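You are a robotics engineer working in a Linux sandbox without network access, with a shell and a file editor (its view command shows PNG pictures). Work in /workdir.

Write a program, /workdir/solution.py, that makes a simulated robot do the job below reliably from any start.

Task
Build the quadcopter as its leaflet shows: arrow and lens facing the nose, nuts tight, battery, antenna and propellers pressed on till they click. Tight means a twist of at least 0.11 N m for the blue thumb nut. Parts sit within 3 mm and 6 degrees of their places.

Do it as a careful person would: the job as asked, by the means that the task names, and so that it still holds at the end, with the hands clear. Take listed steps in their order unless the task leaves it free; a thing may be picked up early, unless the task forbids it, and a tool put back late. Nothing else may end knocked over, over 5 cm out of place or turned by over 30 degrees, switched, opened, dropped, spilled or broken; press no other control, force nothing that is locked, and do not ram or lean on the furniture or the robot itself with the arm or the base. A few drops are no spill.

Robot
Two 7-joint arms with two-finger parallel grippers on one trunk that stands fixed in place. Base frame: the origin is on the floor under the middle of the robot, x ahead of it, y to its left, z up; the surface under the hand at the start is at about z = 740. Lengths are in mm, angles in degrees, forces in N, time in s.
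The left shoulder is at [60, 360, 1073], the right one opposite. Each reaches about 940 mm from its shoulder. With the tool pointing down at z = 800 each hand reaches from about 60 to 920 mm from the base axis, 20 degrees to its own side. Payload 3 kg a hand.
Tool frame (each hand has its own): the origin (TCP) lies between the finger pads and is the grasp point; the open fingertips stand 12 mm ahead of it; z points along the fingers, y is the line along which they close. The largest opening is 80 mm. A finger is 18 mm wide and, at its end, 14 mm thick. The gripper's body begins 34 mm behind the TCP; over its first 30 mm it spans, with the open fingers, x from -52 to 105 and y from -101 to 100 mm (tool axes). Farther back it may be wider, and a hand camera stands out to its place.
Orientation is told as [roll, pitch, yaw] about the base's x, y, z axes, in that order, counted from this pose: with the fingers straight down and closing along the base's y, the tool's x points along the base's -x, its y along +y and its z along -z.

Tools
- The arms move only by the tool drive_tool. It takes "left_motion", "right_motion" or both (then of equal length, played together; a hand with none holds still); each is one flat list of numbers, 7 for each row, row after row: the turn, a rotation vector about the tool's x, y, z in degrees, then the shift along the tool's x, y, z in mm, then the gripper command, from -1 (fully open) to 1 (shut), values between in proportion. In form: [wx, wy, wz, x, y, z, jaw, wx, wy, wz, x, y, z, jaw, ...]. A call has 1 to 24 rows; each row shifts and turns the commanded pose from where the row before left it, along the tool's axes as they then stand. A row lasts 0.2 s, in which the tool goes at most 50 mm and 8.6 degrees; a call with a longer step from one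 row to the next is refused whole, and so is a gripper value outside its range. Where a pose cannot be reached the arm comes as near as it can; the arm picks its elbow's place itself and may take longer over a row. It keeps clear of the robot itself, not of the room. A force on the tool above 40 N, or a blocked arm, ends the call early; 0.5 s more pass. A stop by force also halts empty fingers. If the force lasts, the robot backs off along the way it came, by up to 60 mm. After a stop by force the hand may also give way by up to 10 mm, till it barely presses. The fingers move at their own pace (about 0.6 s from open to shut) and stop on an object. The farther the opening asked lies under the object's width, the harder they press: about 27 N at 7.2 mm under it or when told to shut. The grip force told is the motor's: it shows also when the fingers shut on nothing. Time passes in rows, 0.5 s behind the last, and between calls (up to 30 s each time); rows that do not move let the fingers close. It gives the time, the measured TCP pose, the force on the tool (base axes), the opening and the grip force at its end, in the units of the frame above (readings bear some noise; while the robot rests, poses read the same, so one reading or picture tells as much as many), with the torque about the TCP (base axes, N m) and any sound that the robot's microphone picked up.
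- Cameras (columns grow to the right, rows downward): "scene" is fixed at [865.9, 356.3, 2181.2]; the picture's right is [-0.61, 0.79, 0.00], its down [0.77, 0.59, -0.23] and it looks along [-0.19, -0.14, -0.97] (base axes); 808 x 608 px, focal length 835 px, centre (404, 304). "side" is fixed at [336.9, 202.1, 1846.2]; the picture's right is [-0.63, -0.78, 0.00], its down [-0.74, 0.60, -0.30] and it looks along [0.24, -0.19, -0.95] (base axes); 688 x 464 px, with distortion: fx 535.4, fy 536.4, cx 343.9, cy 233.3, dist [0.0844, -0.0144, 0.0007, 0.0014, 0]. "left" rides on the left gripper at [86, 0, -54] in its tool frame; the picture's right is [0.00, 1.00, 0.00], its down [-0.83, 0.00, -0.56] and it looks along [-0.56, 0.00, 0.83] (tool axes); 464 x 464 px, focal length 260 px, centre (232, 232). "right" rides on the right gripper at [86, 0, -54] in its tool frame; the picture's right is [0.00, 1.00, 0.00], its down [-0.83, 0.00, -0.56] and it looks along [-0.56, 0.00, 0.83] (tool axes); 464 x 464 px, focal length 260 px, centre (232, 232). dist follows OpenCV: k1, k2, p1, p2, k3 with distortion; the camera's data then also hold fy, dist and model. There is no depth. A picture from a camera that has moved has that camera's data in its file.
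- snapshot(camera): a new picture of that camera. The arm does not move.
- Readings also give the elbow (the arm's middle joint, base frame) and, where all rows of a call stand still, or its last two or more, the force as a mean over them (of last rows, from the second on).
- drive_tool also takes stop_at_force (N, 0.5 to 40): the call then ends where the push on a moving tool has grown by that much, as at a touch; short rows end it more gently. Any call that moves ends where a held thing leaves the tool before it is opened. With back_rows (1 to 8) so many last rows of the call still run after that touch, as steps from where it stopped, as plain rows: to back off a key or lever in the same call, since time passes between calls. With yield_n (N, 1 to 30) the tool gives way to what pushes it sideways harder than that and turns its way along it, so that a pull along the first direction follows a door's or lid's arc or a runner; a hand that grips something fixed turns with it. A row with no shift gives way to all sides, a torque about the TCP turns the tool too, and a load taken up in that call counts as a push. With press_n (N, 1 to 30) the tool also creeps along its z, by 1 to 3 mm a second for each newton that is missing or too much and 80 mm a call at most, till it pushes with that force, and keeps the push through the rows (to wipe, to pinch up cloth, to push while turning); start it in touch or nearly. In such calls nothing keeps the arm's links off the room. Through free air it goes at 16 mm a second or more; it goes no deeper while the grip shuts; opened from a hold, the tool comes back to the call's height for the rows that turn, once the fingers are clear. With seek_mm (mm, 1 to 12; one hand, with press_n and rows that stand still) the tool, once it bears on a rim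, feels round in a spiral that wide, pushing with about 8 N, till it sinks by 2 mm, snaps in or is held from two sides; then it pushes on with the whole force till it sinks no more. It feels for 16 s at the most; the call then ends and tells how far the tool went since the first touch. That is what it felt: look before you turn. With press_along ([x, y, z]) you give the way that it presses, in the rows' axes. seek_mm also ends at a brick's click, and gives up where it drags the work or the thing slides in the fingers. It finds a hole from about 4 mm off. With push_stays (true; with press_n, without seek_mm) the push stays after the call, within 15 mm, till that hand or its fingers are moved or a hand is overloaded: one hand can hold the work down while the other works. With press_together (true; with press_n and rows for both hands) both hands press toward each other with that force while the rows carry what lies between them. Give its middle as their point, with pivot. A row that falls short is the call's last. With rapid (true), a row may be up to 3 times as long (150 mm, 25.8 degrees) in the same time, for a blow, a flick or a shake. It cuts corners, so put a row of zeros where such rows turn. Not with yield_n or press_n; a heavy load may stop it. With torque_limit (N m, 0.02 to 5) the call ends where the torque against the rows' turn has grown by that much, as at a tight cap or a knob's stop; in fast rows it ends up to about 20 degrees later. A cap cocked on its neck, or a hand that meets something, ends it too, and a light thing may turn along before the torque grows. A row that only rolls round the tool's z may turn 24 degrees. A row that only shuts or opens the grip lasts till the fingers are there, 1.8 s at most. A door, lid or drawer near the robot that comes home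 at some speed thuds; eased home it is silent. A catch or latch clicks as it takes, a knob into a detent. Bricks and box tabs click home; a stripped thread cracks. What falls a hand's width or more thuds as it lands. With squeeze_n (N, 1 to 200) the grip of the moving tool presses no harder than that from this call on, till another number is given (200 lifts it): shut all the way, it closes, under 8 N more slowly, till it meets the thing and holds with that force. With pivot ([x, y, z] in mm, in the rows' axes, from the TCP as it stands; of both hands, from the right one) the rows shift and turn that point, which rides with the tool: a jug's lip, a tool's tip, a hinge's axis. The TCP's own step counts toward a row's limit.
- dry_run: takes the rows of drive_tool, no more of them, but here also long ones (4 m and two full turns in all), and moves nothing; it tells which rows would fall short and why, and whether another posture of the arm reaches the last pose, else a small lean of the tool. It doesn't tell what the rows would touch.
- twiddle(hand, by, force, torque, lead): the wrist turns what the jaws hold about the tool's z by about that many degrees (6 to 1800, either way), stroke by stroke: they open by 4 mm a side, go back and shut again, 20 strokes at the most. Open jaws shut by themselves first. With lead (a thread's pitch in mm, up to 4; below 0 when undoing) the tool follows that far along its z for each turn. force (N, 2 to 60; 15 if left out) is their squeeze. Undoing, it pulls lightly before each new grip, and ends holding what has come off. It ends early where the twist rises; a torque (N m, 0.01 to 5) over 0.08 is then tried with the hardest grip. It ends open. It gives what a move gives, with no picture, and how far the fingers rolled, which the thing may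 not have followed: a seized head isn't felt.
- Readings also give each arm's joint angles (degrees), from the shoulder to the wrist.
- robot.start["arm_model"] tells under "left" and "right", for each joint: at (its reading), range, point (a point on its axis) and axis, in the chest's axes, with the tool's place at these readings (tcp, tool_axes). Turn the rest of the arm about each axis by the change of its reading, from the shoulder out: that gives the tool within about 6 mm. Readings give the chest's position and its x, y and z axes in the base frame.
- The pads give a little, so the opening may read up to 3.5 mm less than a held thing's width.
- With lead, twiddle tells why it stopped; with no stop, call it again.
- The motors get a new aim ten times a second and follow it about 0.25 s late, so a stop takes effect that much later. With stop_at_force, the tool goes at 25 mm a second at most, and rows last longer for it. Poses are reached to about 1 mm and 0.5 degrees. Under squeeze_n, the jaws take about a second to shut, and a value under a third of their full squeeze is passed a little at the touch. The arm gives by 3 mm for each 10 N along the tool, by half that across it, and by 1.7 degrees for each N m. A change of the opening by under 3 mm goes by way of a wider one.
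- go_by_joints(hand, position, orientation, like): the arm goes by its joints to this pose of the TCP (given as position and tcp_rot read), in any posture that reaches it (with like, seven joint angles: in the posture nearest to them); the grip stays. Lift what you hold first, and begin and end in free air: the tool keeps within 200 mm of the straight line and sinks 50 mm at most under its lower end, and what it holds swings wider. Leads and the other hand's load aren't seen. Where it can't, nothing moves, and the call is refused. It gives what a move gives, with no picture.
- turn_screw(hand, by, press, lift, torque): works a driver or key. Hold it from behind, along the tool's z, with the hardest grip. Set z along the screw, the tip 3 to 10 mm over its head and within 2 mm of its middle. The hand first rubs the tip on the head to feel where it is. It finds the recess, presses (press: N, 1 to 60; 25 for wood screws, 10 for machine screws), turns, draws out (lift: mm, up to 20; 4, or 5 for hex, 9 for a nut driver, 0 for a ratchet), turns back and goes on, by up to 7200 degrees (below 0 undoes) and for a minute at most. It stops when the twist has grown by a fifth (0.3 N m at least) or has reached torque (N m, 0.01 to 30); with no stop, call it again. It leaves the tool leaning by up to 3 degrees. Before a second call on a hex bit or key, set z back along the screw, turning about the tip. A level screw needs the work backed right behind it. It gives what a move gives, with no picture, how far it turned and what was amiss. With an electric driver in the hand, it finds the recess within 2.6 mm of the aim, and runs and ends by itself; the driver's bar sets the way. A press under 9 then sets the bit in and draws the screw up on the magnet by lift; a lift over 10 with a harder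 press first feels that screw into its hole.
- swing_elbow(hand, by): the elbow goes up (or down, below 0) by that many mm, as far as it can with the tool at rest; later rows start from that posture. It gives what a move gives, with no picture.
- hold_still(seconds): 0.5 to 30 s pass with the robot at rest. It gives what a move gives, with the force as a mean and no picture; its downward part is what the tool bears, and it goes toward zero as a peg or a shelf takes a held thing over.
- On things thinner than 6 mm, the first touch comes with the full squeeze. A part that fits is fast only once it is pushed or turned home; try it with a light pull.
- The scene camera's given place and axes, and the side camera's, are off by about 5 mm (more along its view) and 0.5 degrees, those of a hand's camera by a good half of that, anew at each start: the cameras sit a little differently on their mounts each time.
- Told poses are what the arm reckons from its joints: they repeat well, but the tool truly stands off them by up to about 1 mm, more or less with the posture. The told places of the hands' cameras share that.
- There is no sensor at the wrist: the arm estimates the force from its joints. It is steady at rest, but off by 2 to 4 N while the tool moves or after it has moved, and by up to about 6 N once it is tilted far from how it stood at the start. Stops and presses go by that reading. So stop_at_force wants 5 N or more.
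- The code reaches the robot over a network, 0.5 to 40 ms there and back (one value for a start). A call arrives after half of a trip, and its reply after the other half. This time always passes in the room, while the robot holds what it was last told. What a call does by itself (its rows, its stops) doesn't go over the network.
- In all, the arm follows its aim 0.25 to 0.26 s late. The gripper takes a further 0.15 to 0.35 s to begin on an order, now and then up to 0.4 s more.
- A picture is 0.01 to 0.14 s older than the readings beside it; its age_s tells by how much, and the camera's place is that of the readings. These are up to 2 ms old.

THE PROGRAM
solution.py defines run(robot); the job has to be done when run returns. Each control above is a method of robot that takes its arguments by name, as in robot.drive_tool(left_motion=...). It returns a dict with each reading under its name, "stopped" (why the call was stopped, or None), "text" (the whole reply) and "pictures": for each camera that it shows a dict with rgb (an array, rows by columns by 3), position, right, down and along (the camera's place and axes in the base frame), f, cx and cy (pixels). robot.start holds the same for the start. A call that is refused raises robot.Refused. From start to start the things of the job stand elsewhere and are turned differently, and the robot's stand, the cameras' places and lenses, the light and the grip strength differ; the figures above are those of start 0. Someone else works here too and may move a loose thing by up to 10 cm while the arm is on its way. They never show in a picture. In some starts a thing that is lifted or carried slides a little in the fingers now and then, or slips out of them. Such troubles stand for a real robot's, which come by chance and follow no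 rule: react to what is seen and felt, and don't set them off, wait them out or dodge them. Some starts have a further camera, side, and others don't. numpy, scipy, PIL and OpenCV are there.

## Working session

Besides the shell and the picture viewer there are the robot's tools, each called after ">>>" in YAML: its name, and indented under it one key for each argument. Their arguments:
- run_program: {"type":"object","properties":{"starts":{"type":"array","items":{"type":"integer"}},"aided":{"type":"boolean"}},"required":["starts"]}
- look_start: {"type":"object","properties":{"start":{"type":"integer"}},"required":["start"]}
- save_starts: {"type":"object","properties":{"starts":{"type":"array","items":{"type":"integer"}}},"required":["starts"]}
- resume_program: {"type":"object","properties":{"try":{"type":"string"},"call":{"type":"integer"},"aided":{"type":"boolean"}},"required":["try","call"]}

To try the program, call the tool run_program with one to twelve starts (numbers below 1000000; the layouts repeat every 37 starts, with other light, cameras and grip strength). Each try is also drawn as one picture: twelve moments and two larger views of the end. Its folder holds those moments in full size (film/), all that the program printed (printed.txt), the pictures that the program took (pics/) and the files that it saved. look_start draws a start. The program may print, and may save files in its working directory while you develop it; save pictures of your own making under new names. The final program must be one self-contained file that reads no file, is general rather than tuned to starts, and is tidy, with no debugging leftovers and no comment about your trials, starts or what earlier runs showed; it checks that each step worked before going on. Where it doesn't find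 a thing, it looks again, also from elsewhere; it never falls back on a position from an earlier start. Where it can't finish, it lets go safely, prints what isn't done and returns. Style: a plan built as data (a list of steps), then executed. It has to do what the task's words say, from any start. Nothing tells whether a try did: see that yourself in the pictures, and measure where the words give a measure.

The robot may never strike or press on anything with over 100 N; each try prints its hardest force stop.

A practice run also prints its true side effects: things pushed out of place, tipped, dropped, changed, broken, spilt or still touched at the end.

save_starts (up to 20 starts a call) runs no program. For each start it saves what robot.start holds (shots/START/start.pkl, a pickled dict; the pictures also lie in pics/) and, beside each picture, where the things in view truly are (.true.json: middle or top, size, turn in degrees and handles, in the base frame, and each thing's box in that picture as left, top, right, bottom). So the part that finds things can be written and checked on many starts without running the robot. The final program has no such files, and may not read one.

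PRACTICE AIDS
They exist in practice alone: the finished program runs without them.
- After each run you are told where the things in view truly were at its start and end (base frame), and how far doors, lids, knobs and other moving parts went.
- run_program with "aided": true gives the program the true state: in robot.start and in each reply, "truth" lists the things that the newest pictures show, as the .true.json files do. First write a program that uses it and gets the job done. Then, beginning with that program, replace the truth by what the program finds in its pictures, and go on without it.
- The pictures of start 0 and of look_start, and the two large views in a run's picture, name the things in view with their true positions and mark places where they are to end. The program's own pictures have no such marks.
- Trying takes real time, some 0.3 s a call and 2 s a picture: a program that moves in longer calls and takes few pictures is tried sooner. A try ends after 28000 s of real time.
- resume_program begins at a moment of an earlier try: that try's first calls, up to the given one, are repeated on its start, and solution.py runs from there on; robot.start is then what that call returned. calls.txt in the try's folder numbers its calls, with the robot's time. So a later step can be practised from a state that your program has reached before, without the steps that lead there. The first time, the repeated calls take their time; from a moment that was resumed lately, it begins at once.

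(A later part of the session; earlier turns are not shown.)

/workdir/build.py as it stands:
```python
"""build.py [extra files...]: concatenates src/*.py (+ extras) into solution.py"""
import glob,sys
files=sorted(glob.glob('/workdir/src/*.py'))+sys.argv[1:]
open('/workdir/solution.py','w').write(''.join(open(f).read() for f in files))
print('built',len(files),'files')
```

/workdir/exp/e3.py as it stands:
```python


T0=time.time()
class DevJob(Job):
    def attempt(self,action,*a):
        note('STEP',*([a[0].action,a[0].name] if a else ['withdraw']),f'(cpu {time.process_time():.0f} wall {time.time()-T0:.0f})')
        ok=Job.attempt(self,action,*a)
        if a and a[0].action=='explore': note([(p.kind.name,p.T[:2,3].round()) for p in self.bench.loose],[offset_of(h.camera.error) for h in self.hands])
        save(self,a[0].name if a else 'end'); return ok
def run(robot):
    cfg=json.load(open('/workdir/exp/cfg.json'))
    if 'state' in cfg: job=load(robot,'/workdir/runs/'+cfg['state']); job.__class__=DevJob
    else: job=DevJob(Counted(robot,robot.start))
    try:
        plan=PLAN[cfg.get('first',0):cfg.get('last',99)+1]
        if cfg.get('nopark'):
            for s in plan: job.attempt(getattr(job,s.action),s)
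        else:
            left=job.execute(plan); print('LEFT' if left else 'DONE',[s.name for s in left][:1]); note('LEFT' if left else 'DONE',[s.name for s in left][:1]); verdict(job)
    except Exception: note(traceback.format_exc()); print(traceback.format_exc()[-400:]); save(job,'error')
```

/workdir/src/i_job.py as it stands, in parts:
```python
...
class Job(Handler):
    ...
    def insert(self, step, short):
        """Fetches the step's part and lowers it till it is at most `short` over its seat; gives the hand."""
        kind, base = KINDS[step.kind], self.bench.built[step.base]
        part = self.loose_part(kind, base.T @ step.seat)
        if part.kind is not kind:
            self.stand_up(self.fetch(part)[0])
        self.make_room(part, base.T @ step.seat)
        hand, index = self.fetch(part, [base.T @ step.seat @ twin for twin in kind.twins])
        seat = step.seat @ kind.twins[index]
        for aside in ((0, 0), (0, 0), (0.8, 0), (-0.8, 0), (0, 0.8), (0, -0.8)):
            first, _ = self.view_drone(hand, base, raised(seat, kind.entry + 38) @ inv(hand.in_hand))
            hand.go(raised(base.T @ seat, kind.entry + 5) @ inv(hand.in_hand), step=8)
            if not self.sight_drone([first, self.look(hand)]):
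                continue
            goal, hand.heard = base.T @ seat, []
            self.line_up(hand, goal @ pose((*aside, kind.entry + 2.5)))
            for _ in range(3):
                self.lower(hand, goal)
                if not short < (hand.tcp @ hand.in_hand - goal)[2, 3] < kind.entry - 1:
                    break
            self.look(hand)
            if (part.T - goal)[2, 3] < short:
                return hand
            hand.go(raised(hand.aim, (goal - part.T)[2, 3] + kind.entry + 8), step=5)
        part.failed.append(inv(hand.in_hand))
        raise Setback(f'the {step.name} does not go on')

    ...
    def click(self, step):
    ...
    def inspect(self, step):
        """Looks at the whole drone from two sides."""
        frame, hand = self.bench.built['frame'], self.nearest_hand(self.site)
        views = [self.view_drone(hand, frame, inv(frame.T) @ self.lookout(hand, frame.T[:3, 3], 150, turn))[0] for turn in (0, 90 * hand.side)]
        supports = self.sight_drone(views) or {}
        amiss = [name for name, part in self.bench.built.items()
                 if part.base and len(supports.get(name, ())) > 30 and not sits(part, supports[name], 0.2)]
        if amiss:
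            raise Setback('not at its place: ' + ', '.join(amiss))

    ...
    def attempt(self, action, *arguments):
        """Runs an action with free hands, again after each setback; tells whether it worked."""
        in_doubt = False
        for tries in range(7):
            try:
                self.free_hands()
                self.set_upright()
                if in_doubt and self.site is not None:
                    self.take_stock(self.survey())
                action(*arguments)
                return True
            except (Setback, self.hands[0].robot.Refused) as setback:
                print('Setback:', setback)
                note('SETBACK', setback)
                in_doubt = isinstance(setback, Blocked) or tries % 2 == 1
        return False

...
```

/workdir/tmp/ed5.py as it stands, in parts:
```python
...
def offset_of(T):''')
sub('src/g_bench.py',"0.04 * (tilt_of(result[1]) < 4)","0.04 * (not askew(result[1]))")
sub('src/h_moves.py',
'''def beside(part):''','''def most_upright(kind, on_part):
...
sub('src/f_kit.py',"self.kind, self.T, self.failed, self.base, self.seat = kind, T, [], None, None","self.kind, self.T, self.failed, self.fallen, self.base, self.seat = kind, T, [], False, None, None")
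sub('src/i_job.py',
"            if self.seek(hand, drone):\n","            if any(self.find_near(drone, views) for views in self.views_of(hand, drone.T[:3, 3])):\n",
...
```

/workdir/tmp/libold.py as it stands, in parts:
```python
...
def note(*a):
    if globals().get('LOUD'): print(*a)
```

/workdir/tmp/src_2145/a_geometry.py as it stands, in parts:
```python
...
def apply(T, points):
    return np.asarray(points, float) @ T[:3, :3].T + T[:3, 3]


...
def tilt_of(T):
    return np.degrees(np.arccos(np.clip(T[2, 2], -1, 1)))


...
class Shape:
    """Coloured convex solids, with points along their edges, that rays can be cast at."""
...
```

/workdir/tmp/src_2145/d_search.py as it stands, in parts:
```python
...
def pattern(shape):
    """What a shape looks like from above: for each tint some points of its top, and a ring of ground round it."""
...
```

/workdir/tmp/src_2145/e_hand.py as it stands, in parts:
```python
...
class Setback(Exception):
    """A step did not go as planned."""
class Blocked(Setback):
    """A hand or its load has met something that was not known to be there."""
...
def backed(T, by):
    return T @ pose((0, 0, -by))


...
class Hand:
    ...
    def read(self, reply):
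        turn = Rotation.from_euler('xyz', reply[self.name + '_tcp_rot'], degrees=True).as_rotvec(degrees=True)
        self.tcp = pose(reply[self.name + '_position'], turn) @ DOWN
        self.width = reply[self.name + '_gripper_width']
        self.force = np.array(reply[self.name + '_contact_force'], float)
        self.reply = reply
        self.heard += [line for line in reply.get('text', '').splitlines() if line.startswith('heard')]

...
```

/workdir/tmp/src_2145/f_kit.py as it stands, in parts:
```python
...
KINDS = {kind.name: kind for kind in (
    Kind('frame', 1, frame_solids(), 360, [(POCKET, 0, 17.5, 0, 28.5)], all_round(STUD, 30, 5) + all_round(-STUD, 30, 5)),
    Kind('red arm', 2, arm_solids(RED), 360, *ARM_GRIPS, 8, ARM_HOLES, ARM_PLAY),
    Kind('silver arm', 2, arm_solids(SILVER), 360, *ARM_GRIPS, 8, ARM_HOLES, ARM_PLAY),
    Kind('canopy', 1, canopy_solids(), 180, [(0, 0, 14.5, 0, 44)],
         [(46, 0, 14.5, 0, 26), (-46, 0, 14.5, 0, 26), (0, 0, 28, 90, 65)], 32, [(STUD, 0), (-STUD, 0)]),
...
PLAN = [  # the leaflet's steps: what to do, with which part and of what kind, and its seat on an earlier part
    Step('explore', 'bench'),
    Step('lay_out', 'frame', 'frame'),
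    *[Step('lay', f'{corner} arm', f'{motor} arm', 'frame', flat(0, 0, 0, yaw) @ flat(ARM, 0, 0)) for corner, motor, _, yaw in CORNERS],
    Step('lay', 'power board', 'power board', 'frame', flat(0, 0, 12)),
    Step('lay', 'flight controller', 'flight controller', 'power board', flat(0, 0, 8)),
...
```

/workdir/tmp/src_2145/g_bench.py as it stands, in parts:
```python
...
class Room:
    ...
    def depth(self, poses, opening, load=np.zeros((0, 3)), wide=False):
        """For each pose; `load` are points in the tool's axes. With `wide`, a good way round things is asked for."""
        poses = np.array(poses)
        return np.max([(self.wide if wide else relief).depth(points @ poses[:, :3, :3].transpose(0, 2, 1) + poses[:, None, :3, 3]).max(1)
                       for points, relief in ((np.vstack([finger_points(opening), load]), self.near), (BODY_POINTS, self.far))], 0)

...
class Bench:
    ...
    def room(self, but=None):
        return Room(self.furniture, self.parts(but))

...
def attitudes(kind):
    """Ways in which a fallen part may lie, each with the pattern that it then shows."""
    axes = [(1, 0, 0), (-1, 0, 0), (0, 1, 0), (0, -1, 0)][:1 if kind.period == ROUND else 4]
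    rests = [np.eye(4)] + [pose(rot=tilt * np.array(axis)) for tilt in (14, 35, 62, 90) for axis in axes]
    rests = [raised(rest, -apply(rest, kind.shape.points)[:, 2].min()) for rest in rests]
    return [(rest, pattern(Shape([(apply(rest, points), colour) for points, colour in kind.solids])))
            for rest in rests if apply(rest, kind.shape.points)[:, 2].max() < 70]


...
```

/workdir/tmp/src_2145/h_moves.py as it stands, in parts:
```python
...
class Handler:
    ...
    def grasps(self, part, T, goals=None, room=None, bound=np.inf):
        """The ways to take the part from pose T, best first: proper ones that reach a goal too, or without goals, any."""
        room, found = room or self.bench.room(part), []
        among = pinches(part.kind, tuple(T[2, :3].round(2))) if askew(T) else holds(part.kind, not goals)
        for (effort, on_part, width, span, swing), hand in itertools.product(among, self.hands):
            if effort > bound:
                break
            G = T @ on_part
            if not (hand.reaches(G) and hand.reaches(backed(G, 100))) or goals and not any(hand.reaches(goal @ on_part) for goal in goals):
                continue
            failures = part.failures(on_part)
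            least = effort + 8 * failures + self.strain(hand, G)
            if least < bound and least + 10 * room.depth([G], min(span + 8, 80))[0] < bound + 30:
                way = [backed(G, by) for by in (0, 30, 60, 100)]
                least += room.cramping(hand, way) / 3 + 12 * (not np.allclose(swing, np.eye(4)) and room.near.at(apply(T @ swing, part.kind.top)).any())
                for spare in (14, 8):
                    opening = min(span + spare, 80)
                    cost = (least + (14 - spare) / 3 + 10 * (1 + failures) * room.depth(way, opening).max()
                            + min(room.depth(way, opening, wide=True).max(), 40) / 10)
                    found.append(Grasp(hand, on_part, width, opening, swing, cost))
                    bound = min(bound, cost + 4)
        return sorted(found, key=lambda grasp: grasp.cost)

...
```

```bash
cd /workdir && cat > tmp/ed6.py <<'E'
def sub(p,a,b):
    s=open(p).read(); assert s.count(a)==1,(p,a,s.count(a)); open(p,'w').write(s.replace(a,b))
sub('src/i_job.py','''        """Looks at the whole drone from two sides."""
''','''        """Looks at the whole drone from two sides; a part that has come off is pressed on anew."""
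        pressed = {earlier.name: earlier for earlier in PLAN if earlier.action == 'click'}
        for name, earlier in pressed.items():
            if name not in self.bench.built:
                self.click(earlier)
''')
sub('src/i_job.py','''        if amiss:
            raise Setback('not at''','''        for name in pressed.keys() & amiss:
            del self.bench.built[name]
        if amiss:
            raise Setback('not at''')
sub('src/i_job.py',"raise Setback(f'the {step.name} does not go on')","raise Blocked(f'the {step.name} does not go on')")
sub('src/i_job.py',"            except (Setback, self.hands[0].robot.Refused) as setback:\n","            except Exception as setback:\n                note('', isinstance(setback, Setback) or 'SETBACK ' + traceback.format_exc()[-900:])\n")
sub('src/g_bench.py','''    return [(rest, pattern(Shape([(apply(rest, points), colour) for points, colour in kind.solids])))
            for rest in rests if apply(rest, kind.shape.points)[:, 2].max() < 70]
''','''    shown = [(rest, pattern(Shape([(apply(rest, points), colour) for points, colour in kind.solids])))
             for rest in rests if apply(rest, kind.shape.points)[:, 2].max() < 70]
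    return [(rest, groups) for rest, groups in shown if len(groups) > 1]
''')
sub('src/h_moves.py','''                way = [backed(G, by) for by in (0, 30, 60, 100)]
''','''                way = [backed(G, by) for by in (0, 30, 60, 100)]
                least += 10 * max(room.depth([G], shut)[0] for shut in np.arange(width, span + 1, 20))
''')
E
python tmp/ed6.py; cat > tmp/t41.py <<'E'
exec(open('/workdir/tmp/t31.py').read())
import time
for k in KINDS.values():
    t=time.time(); print(k.name,len(attitudes(k)),[ (round(tilt_of(r))) for r,g in attitudes(k)],'%.1f'%(time.time()-t))
E
python tmp/t41.py; (python tmp/t18.py 0 4 14 15 17 > tmp/o1.txt 2>&1 &) ; python tmp/t18.py 19 20 22 23 11; sleep 20; cat tmp/o1.txt
```

```text
frame 5 [0, 14, 14, 35, 35] 0.5
red arm 11 [0, 14, 14, 14, 14, 35, 35, 62, 62, 90, 90] 0.6
silver arm 11 [0, 14, 14, 14, 14, 35, 35, 62, 62, 90, 90] 0.6
canopy 11 [0, 14, 14, 14, 14, 35, 35, 62, 62, 90, 90] 0.4
power board 11 [0, 14, 14, 14, 14, 35, 35, 35, 35, 62, 62] 0.8
battery 17 [0, 14, 14, 14, 14, 35, 35, 35, 35, 62, 62, 62, 62, 90, 90, 90, 90] 0.2
orange propeller 13 [0, 14, 14, 14, 14, 35, 35, 35, 35, 62, 62, 90, 90] 0.5
green propeller 13 [0, 14, 14, 14, 14, 35, 35, 35, 35, 62, 62, 90, 90] 0.5
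flight controller 17 [0, 14, 14, 14, 14, 35, 35, 35, 35, 62, 62, 62, 62, 90, 90, 90, 90] 0.5
antenna 5 [0, 14, 35, 62, 90] 0.1
nut 5 [0, 14, 35, 62, 90] 0.1
camera 17 [0, 14, 14, 14, 14, 35, 35, 35, 35, 62, 62, 62, 62, 90, 90, 90, 90] 0.2
19 17
    site [560.  50.] moves 4 cpu 10
20 17
    site [450. -10.] moves 5 cpu 18
22 17
    site [550. 160.] moves 8 cpu 10
23 17
    site [430.  10.] moves 7 cpu 12
11 17
    push flight controller [914. 428.] cost 15 lean 30 open 80 [-35.  35.   0.] [ -4.  28.   0.   0.   0. -35.]
    take camera [ 917. -178.] right cost 44.0 depth 0.0 stretch 706 lean 45 skew 29 open 48 [ 0. -2.] 158
    down camera [640. 120.] depth 0.0 True lean 45 [ 0.55  0.46 -0.7 ]
    site [450.   0.] moves 8 cpu 37
0 17
    site [490. 110.] moves 4 cpu 8
```

```bash
cd /workdir && sleep 60; cat tmp/o1.txt; pgrep -f t18; echo '{"drop":0.12,"most":2,"cap":1400}' > exp/cfg.json; python build.py exp/dev.py exp/drop.py exp/e3.py; python -c "import solution"
```

```text
0 17
    site [490. 110.] moves 4 cpu 8
4 17
    push canopy [859. 404.] cost 21 lean 30 open 80 [-25.  25.   0.] [ 7. -9.  0.  0.  0. -8.]
    take canopy [853. 413.] left cost 13.0 depth 0.0 stretch 698 lean 29 skew 0 open 79 [0. 0.] 120
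    push orange propeller [ 846. -487.] cost 37 lean 29 open 0 [-22. -27.   0.] [-18.   1.   0.   0.   0. -20.]
    take orange propeller [ 828. -488.] right cost 20.0 depth 0.0 stretch 701 lean 7 skew 0 open 23 [0. 0.] -49
    push green propeller [ 703. -454.] cost 9 lean 15 open 80 [ 3. 35.  0.] [  7.  21.   0.   0.   0. -40.]
    site [550.  40.] moves 8 cpu 100
14 17
    push flight controller [920. 336.] cost 21 lean 30 open 80 [-48. -13.   0.] [ 31. -14.   0.   0.   0.  27.]
    take orange propeller [ 610. -398.] right cost 14.3 depth 0.0 stretch 447 lean 10 skew -15 open 29 [0. 0.] -55
    push green propeller [ 934. -244.] cost 21 lean 29 open 80 [-43. -61.   0.] [10. 11.  0.  0.  0. 56.]
    down green propeller [ 660. -120.] depth 0.0 True lean 44 [ 0.71 -0.   -0.71]
    site [460.  20.] moves 6 cpu 27
15 17
    site [570.  40.] moves 4 cpu 6
17 17
    site [440.   0.] moves 4 cpu 9
built 12 files
```

>>> run_program:
  starts: [0,4,6,10,11,14]
  aided: true

```text
start 0: the program ran to its end; ended at 1171 s after 749 calls; force stops 0; side effects: none; picture: runs/040_start0/film.png
truly, at the start (base frame, mm): carbon frame middle [550.0, 80.0, 766.0], turned -85.0 degrees; red motor arm middle [882.0, 426.0, 760.0], turned -61.0 degrees; silver motor arm middle [611.0, 459.0, 760.0], turned -99.0 degrees; red motor arm middle [519.0, 437.0, 760.0], turned -63.0 degrees; silver motor arm middle [664.0, 279.0, 760.0], turned -180.0 degrees; green power board middle [562.0, 209.0, 748.0], turned 96.0 degrees; blue flight controller middle [753.0, 209.0, 744.0], turned -144.0 degrees; white camera middle [782.0, -195.0, 754.0], turned -84.0 degrees; green canopy middle [767.0, 361.0, 750.0], turned 92.0 degrees; orange propeller middle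 [561.0, -33.0, 745.0], turned 114.0 degrees; green propeller middle [681.0, -193.0, 745.0], turned 96.0 degrees; orange propeller middle [405.0, -227.0, 745.0], turned -2.0 degrees; green propeller middle [511.0, -305.0, 745.0], turned -115.0 degrees; blue thumb nut middle [817.0, -276.0, 746.0], turned 93.0 degrees; blue thumb nut middle [571.0, -169.0, 746.0], turned -147.0 degrees; yellow banded battery middle [668.0, -71.0, 753.0], turned 40.0 degrees
truly, at the end (base frame, mm): carbon frame middle [489.0, 110.0, 766.0], turned -74.0 degrees; red motor arm middle [556.0, 76.0, 760.0], turned -28.0 degrees; silver motor arm middle [527.0, 176.0, 760.0], turned 60.0 degrees; red motor arm middle [425.0, 146.0, 760.0], turned 152.0 degrees; silver motor arm middle [456.0, 45.0, 760.0], turned -117.0 degrees; green power board middle [490.0, 111.0, 760.0], turned -74.0 degrees; blue flight controller middle [490.0, 111.0, 764.0], turned -74.0 degrees; white camera middle [419.0, 90.0, 758.0], turned -74.0 degrees; green canopy middle [490.0, 111.0, 770.0], turned -74.0 degrees; orange propeller middle [384.0, 167.0, 777.0], turned 153.0 degrees; green propeller middle [435.0, 4.0, 777.0], turned -117.0 degrees; orange propeller middle [596.0, 54.0, 777.0], turned -27.0 degrees; green propeller middle [550.0, 215.0, 777.0], turned 60.0 degrees; blue thumb nut middle [533.0, 123.0, 781.0], turned 15.0 degrees; blue thumb nut middle [448.0, 98.0, 781.0], turned -161.0 degrees; yellow banded battery middle [490.0, 111.0, 788.0], turned -74.0 degrees
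Setback: dropped on purpose
Setback: something lies where the silver arm was to be laid
Setback: something lies where the silver arm was to be laid
Setback: something lies where the silver arm was to be laid
Setback: dropped on purpose
DONE []
VERDICT ['antenna:unseen']

start 4: the program ran to its end; ended at 705 s after 405 calls; force stops 1, the hardest at 40 N; side effects: none; picture: runs/040_start4/film.png
truly, at the start (base frame, mm): carbon frame middle [591.0, -10.0, 766.0], turned 118.0 degrees; red motor arm middle [698.0, 148.0, 760.0], turned 51.0 degrees; silver motor arm middle [604.0, 253.0, 760.0], turned -3.0 degrees; red motor arm middle [733.0, 294.0, 760.0], turned 69.0 degrees; silver motor arm middle [934.0, 278.0, 760.0], turned -134.0 degrees; green power board middle [841.0, 16.0, 748.0], turned -119.0 degrees; blue flight controller middle [829.0, 116.0, 744.0], turned 8.0 degrees; white camera middle [645.0, -215.0, 754.0], turned 154.0 degrees; green canopy middle [861.0, 403.0, 750.0], turned -93.0 degrees; orange propeller middle [844.0, -487.0, 745.0], turned -84.0 degrees; green propeller middle [816.0, -177.0, 745.0], turned 116.0 degrees; orange propeller middle [640.0, -355.0, 745.0], turned -72.0 degrees; green propeller middle [702.0, -454.0, 745.0], turned -86.0 degrees; blue thumb nut middle [808.0, -282.0, 746.0], turned 61.0 degrees; blue thumb nut middle [723.0, -192.0, 746.0], turned -89.0 degrees; yellow banded battery middle [611.0, -138.0, 753.0], turned 4.0 degrees
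truly, at the end (base frame, mm): carbon frame middle [548.0, 63.0, 766.0], turned -160.0 degrees; red motor arm middle [581.0, 128.0, 760.0], turned 65.0 degrees; silver motor arm middle [482.0, 92.0, 760.0], turned 155.0 degrees; red motor arm middle [518.0, -7.0, 760.0], turned -113.0 degrees; silver motor arm middle [616.0, 29.0, 760.0], turned -25.0 degrees; green power board middle [548.0, 61.0, 761.0], turned -160.0 degrees; blue flight controller middle [548.0, 61.0, 764.0], turned -160.0 degrees; white camera middle [698.0, 224.0, 754.0], turned 179.0 degrees; green canopy middle [861.0, 403.0, 750.0], turned -93.0 degrees; orange propeller middle [844.0, -487.0, 745.0], turned -84.0 degrees; green propeller middle [816.0, -177.0, 745.0], turned 116.0 degrees; orange propeller middle [640.0, -355.0, 745.0], turned -72.0 degrees; green propeller middle [702.0, -454.0, 745.0], turned -86.0 degrees; blue thumb nut middle [808.0, -282.0, 746.0], turned 61.0 degrees; blue thumb nut middle [723.0, -192.0, 746.0], turned -89.0 degrees; yellow banded battery middle [611.0, -138.0, 753.0], turned 4.0 degrees
Setback: dropped on purpose
Setback: the camera has moved
Setback: the camera has moved
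Setback: the camera has moved
Setback: the camera is not where it was
Setback: a finger came down on something beside the camera
Setback: something lies where the camera was to be laid
Setback: something lies where the camera was to be laid
Setback: something lies where the camera was to be laid
LEFT ['camera']
VERDICT ['camera:[174.9  92.7  -4. ] -21 tilt 0', 'canopy:[312.3 341.9 -20. ] 67 tilt 0', 'orange prop:[  40.6 -524.9  -32. ] 0 tilt 0', 'orange prop:[ 142.  -307.4  -32. ] 0 tilt 0', 'green prop:[ 376.1 -288.8  -32. ] 0 tilt 0', 'green prop:[ 158.6 -187.4  -32. ] 0 tilt 0', 'nut:[ 189.4 -294.5  -35. ] 0 tilt 0', 'nut:[ 159.3 -211.8  -35. ] 0 tilt 0', 'battery:[  62.3 -199.1  -35. ] -16 tilt 0', 'antenna:unseen']

start 6: the program ran to its end; ended at 1286 s after 765 calls; force stops 0; side effects: none; picture: runs/040_start6/film.png
truly, at the start (base frame, mm): carbon frame middle [647.0, 64.0, 766.0], turned -86.0 degrees; red motor arm middle [605.0, 230.0, 760.0], turned 2.0 degrees; silver motor arm middle [675.0, 461.0, 760.0], turned -52.0 degrees; red motor arm middle [473.0, 11.0, 760.0], turned 95.0 degrees; silver motor arm middle [591.0, 178.0, 760.0], turned -1.0 degrees; green power board middle [726.0, 232.0, 748.0], turned -14.0 degrees; blue flight controller middle [763.0, 495.0, 744.0], turned 81.0 degrees; white camera middle [780.0, 111.0, 754.0], turned -27.0 degrees; green canopy middle [846.0, 377.0, 750.0], turned 124.0 degrees; orange propeller middle [793.0, -240.0, 746.0], turned -86.0 degrees; green propeller middle [583.0, -136.0, 745.0], turned -129.0 degrees; orange propeller middle [677.0, -153.0, 745.0], turned 9.0 degrees; green propeller middle [781.0, -65.0, 745.0], turned 3.0 degrees; blue thumb nut middle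 [665.0, -324.0, 746.0], turned -92.0 degrees; blue thumb nut middle [730.0, -124.0, 746.0], turned -125.0 degrees; yellow banded battery middle [545.0, -292.0, 753.0], turned -141.0 degrees
truly, at the end (base frame, mm): carbon frame middle [501.0, -9.0, 766.0], turned -50.0 degrees; red motor arm middle [577.0, -13.0, 760.0], turned -3.0 degrees; silver motor arm middle [507.0, 66.0, 760.0], turned 87.0 degrees; red motor arm middle [428.0, -3.0, 760.0], turned 177.0 degrees; silver motor arm middle [496.0, -82.0, 760.0], turned -95.0 degrees; green power board middle [502.0, -8.0, 760.0], turned -50.0 degrees; blue flight controller middle [502.0, -7.0, 764.0], turned -50.0 degrees; white camera middle [445.0, -56.0, 758.0], turned -50.0 degrees; green canopy middle [502.0, -8.0, 770.0], turned 130.0 degrees; orange propeller middle [793.0, -240.0, 745.0], turned -86.0 degrees; green propeller middle [585.0, -135.0, 745.0], turned -129.0 degrees; orange propeller middle [677.0, -153.0, 745.0], turned 9.0 degrees; green propeller middle [781.0, -65.0, 745.0], turned 3.0 degrees; blue thumb nut middle [536.0, 21.0, 781.0], turned 180.0 degrees; blue thumb nut middle [469.0, -36.0, 781.0], turned -154.0 degrees; yellow banded battery middle [502.0, -8.0, 788.0], turned 130.0 degrees
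Setback: dropped on purpose
Setback: dropped on purpose
Setback: the camera has moved
Setback: something lies where the camera was to be laid
Setback: something lies where the camera was to be laid
Setback: the antenna did not stay where it was laid
Setback: something lies where the antenna was to be laid
Setback: the right hand was stopped on its way: stopped in row 11 (right hand): the arm was blocked (forearm on something outside); the commanded pose is now the measured one
Setback: the right hand was stopped on its way: stopped in row 2 (right hand): the arm was blocked (forearm on something outside); the commanded pose is now the measured one
Setback: the right hand was stopped on its way: stopped in row 2 (right hand): the arm was blocked (forearm on something outside); the commanded pose is now the measured one
Setback: the right hand was stopped on its way: stopped in row 2 (right hand): the arm was blocked (forearm on something outside); the commanded pose is now the measured one
Setback: the right hand was stopped on its way: stopped in row 2 (right hand): the arm was blocked (forearm on something outside); the commanded pose is now the measured one
Setback: the right hand was stopped on its way: stopped in row 3 (right hand): the arm was blocked (forearm on something outside); the commanded pose is now the measured one
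Setback: the right hand was stopped on its way: stopped in row 2 (right hand): the arm was blocked (forearm on something outside); the commanded pose is now the measured one
Setback: something lies where the antenna was to be laid
Setback: something lies where the antenna was to be laid
LEFT ['antenna']
VERDICT ['orange prop:[ 294.  -155.7  -32. ] 0 tilt 0', 'orange prop:[  54.9 -134.8  -32. ] 0 tilt 0', 'green prop:[ 92.9  -7.7 -32. ] 0 tilt 0', 'green prop:[  72.  -246.8  -32. ] 0 tilt 0', 'antenna:unseen']

start 10: the program ran to its end; ended at 1199 s after 725 calls; force stops 0; side effects: none; picture: runs/040_start10/film.png
truly, at the start (base frame, mm): carbon frame middle [562.0, -4.0, 766.0], turned 84.0 degrees; red motor arm middle [540.0, 151.0, 760.0], turned 142.0 degrees; silver motor arm middle [593.0, 412.0, 760.0], turned -13.0 degrees; red motor arm middle [780.0, 478.0, 760.0], turned -39.0 degrees; silver motor arm middle [578.0, 296.0, 760.0], turned 120.0 degrees; green power board middle [648.0, 141.0, 748.0], turned -176.0 degrees; blue flight controller middle [778.0, 369.0, 744.0], turned 100.0 degrees; white camera middle [887.0, -285.0, 754.0], turned -101.0 degrees; green canopy middle [757.0, 274.0, 750.0], turned -131.0 degrees; orange propeller middle [627.0, -332.0, 745.0], turned -80.0 degrees; green propeller middle [582.0, -251.0, 745.0], turned -90.0 degrees; orange propeller middle [427.0, -154.0, 745.0], turned -96.0 degrees; green propeller middle [731.0, -51.0, 745.0], turned 64.0 degrees; blue thumb nut middle [728.0, -130.0, 746.0], turned -172.0 degrees; blue thumb nut middle [640.0, -162.0, 746.0], turned 179.0 degrees; yellow banded battery middle [782.0, -183.0, 753.0], turned -106.0 degrees
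truly, at the end (base frame, mm): carbon frame middle [451.0, 8.0, 766.0], turned 38.0 degrees; red motor arm middle [442.0, -64.0, 760.0], turned -95.0 degrees; silver motor arm middle [376.0, 17.0, 760.0], turned 175.0 degrees; red motor arm middle [457.0, 84.0, 760.0], turned 85.0 degrees; silver motor arm middle [524.0, 2.0, 760.0], turned -5.0 degrees; green power board middle [450.0, 10.0, 760.0], turned -142.0 degrees; blue flight controller middle [450.0, 9.0, 764.0], turned 38.0 degrees; white camera middle [496.0, -49.0, 758.0], turned 39.0 degrees; green canopy middle [450.0, 10.0, 770.0], turned -142.0 degrees; orange propeller middle [461.0, 129.0, 777.0], turned 85.0 degrees; green propeller middle [331.0, 22.0, 777.0], turned -5.0 degrees; orange propeller middle [439.0, -110.0, 777.0], turned -95.0 degrees; green propeller middle [569.0, -2.0, 777.0], turned -6.0 degrees; blue thumb nut middle [423.0, 44.0, 781.0], turned 106.0 degrees; blue thumb nut middle [477.0, -25.0, 781.0], turned -158.0 degrees; yellow banded battery middle [450.0, 10.0, 788.0], turned 38.0 degrees
Setback: dropped on purpose
Setback: dropped on purpose
DONE []
VERDICT ['antenna:unseen']

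start 11: the program ran to its end; ended at 647 s after 337 calls; force stops 1, the hardest at 40 N; side effects: none; picture: runs/040_start11/film.png
truly, at the start (base frame, mm): carbon frame middle [709.0, 151.0, 766.0], turned 98.0 degrees; red motor arm middle [494.0, 57.0, 760.0], turned 22.0 degrees; silver motor arm middle [540.0, 456.0, 760.0], turned 44.0 degrees; red motor arm middle [767.0, 394.0, 760.0], turned -69.0 degrees; silver motor arm middle [658.0, 330.0, 760.0], turned 133.0 degrees; green power board middle [725.0, 535.0, 748.0], turned -146.0 degrees; blue flight controller middle [915.0, 426.0, 744.0], turned 115.0 degrees; white camera middle [917.0, -179.0, 754.0], turned -1.0 degrees; green canopy middle [510.0, 194.0, 750.0], turned 169.0 degrees; orange propeller middle [524.0, -93.0, 745.0], turned -83.0 degrees; green propeller middle [720.0, 27.0, 745.0], turned 80.0 degrees; orange propeller middle [518.0, -194.0, 745.0], turned -66.0 degrees; green propeller middle [587.0, -300.0, 745.0], turned 120.0 degrees; blue thumb nut middle [891.0, -252.0, 746.0], turned 70.0 degrees; blue thumb nut middle [789.0, -317.0, 746.0], turned -16.0 degrees; yellow banded battery middle [712.0, -194.0, 753.0], turned 180.0 degrees
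truly, at the end (base frame, mm): carbon frame middle [450.0, 2.0, 766.0], turned 160.0 degrees; red motor arm middle [517.0, 31.0, 760.0], turned 25.0 degrees; silver motor arm middle [482.0, -67.0, 760.0], turned -64.0 degrees; red motor arm middle [383.0, -32.0, 760.0], turned -155.0 degrees; silver motor arm middle [419.0, 67.0, 760.0], turned 115.0 degrees; green power board middle [449.0, 0.0, 761.0], turned 160.0 degrees; blue flight controller middle [449.0, 0.0, 764.0], turned 160.0 degrees; white camera middle [917.0, -179.0, 754.0], turned -1.0 degrees; green canopy middle [510.0, 194.0, 750.0], turned 169.0 degrees; orange propeller middle [460.0, -339.0, 745.0], turned 1.0 degrees; green propeller middle [720.0, 27.0, 745.0], turned 80.0 degrees; orange propeller middle [518.0, -194.0, 745.0], turned -66.0 degrees; green propeller middle [587.0, -300.0, 745.0], turned 120.0 degrees; blue thumb nut middle [891.0, -252.0, 746.0], turned 70.0 degrees; blue thumb nut middle [789.0, -317.0, 746.0], turned -16.0 degrees; yellow banded battery middle [712.0, -194.0, 753.0], turned 180.0 degrees
Setback: the camera is not where it was
Setback: the camera has moved
Setback: the camera has moved
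Setback: the camera is not where it was
Setback: the camera is not where it was
Setback: the camera has moved
Setback: the camera has moved
Setback: the camera is not where it was
LEFT ['camera']
VERDICT ['camera:[ 442.1 -249.3   -4. ] -161 tilt 0', 'canopy:[ 60.7 193.9 -20. ] 9 tilt 0', 'orange prop:[ -40.1 -244.8  -32. ] 0 tilt 0', 'orange prop:[ 177.4 -143.4  -32. ] 0 tilt 0', 'green prop:[321.4 -81.9 -32. ] 0 tilt 0', 'green prop:[  87.  -191.4  -32. ] 0 tilt 0', 'nut:[ 324.6 -358.5  -35. ] 0 tilt 0', 'nut:[ 354.7 -275.8  -35. ] 0 tilt 0', 'battery:[ 262.7 -194.1  -35. ] 20 tilt 0', 'antenna:unseen']

start 14: the program ran to its end; ended at 1336 s after 841 calls; force stops 0; side effects: none; picture: runs/040_start14/film.png
truly, at the start (base frame, mm): carbon frame middle [589.0, 37.0, 766.0], turned 175.0 degrees; red motor arm middle [553.0, 193.0, 760.0], turned -18.0 degrees; silver motor arm middle [707.0, 246.0, 760.0], turned -61.0 degrees; red motor arm middle [796.0, 130.0, 760.0], turned 164.0 degrees; silver motor arm middle [683.0, 467.0, 760.0], turned -60.0 degrees; green power board middle [749.0, 45.0, 748.0], turned -80.0 degrees; blue flight controller middle [919.0, 335.0, 744.0], turned -41.0 degrees; white camera middle [539.0, -108.0, 754.0], turned -79.0 degrees; green canopy middle [803.0, 320.0, 750.0], turned 168.0 degrees; orange propeller middle [674.0, -93.0, 745.0], turned 78.0 degrees; green propeller middle [930.0, -242.0, 745.0], turned 50.0 degrees; orange propeller middle [609.0, -397.0, 745.0], turned 91.0 degrees; green propeller middle [642.0, -297.0, 745.0], turned -23.0 degrees; blue thumb nut middle [826.0, -253.0, 746.0], turned -150.0 degrees; blue thumb nut middle [585.0, -181.0, 746.0], turned 138.0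 degrees; yellow banded battery middle [815.0, -70.0, 753.0], turned -116.0 degrees
truly, at the end (base frame, mm): carbon frame middle [510.0, 92.0, 766.0], turned 145.0 degrees; red motor arm middle [582.0, 104.0, 760.0], turned 12.0 degrees; silver motor arm middle [495.0, 163.0, 760.0], turned 102.0 degrees; red motor arm middle [436.0, 77.0, 760.0], turned -169.0 degrees; silver motor arm middle [522.0, 17.0, 760.0], turned -79.0 degrees; green power board middle [509.0, 90.0, 760.0], turned 145.0 degrees; blue flight controller middle [509.0, 90.0, 764.0], turned 145.0 degrees; white camera middle [552.0, 151.0, 758.0], turned 145.0 degrees; green canopy middle [509.0, 90.0, 770.0], turned 145.0 degrees; orange propeller middle [627.0, 113.0, 777.0], turned -168.0 degrees; green propeller middle [531.0, -28.0, 777.0], turned 100.0 degrees; orange propeller middle [391.0, 68.0, 777.0], turned -169.0 degrees; green propeller middle [486.0, 208.0, 777.0], turned -79.0 degrees; blue thumb nut middle [484.0, 54.0, 781.0], turned 105.0 degrees; blue thumb nut middle [534.0, 126.0, 781.0], turned 104.0 degrees; yellow banded battery middle [509.0, 90.0, 788.0], turned 145.0 degrees
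Setback: dropped on purpose
Setback: dropped on purpose
Setback: a finger came down on something beside the green propeller
DONE []
VERDICT ['antenna:unseen']
```

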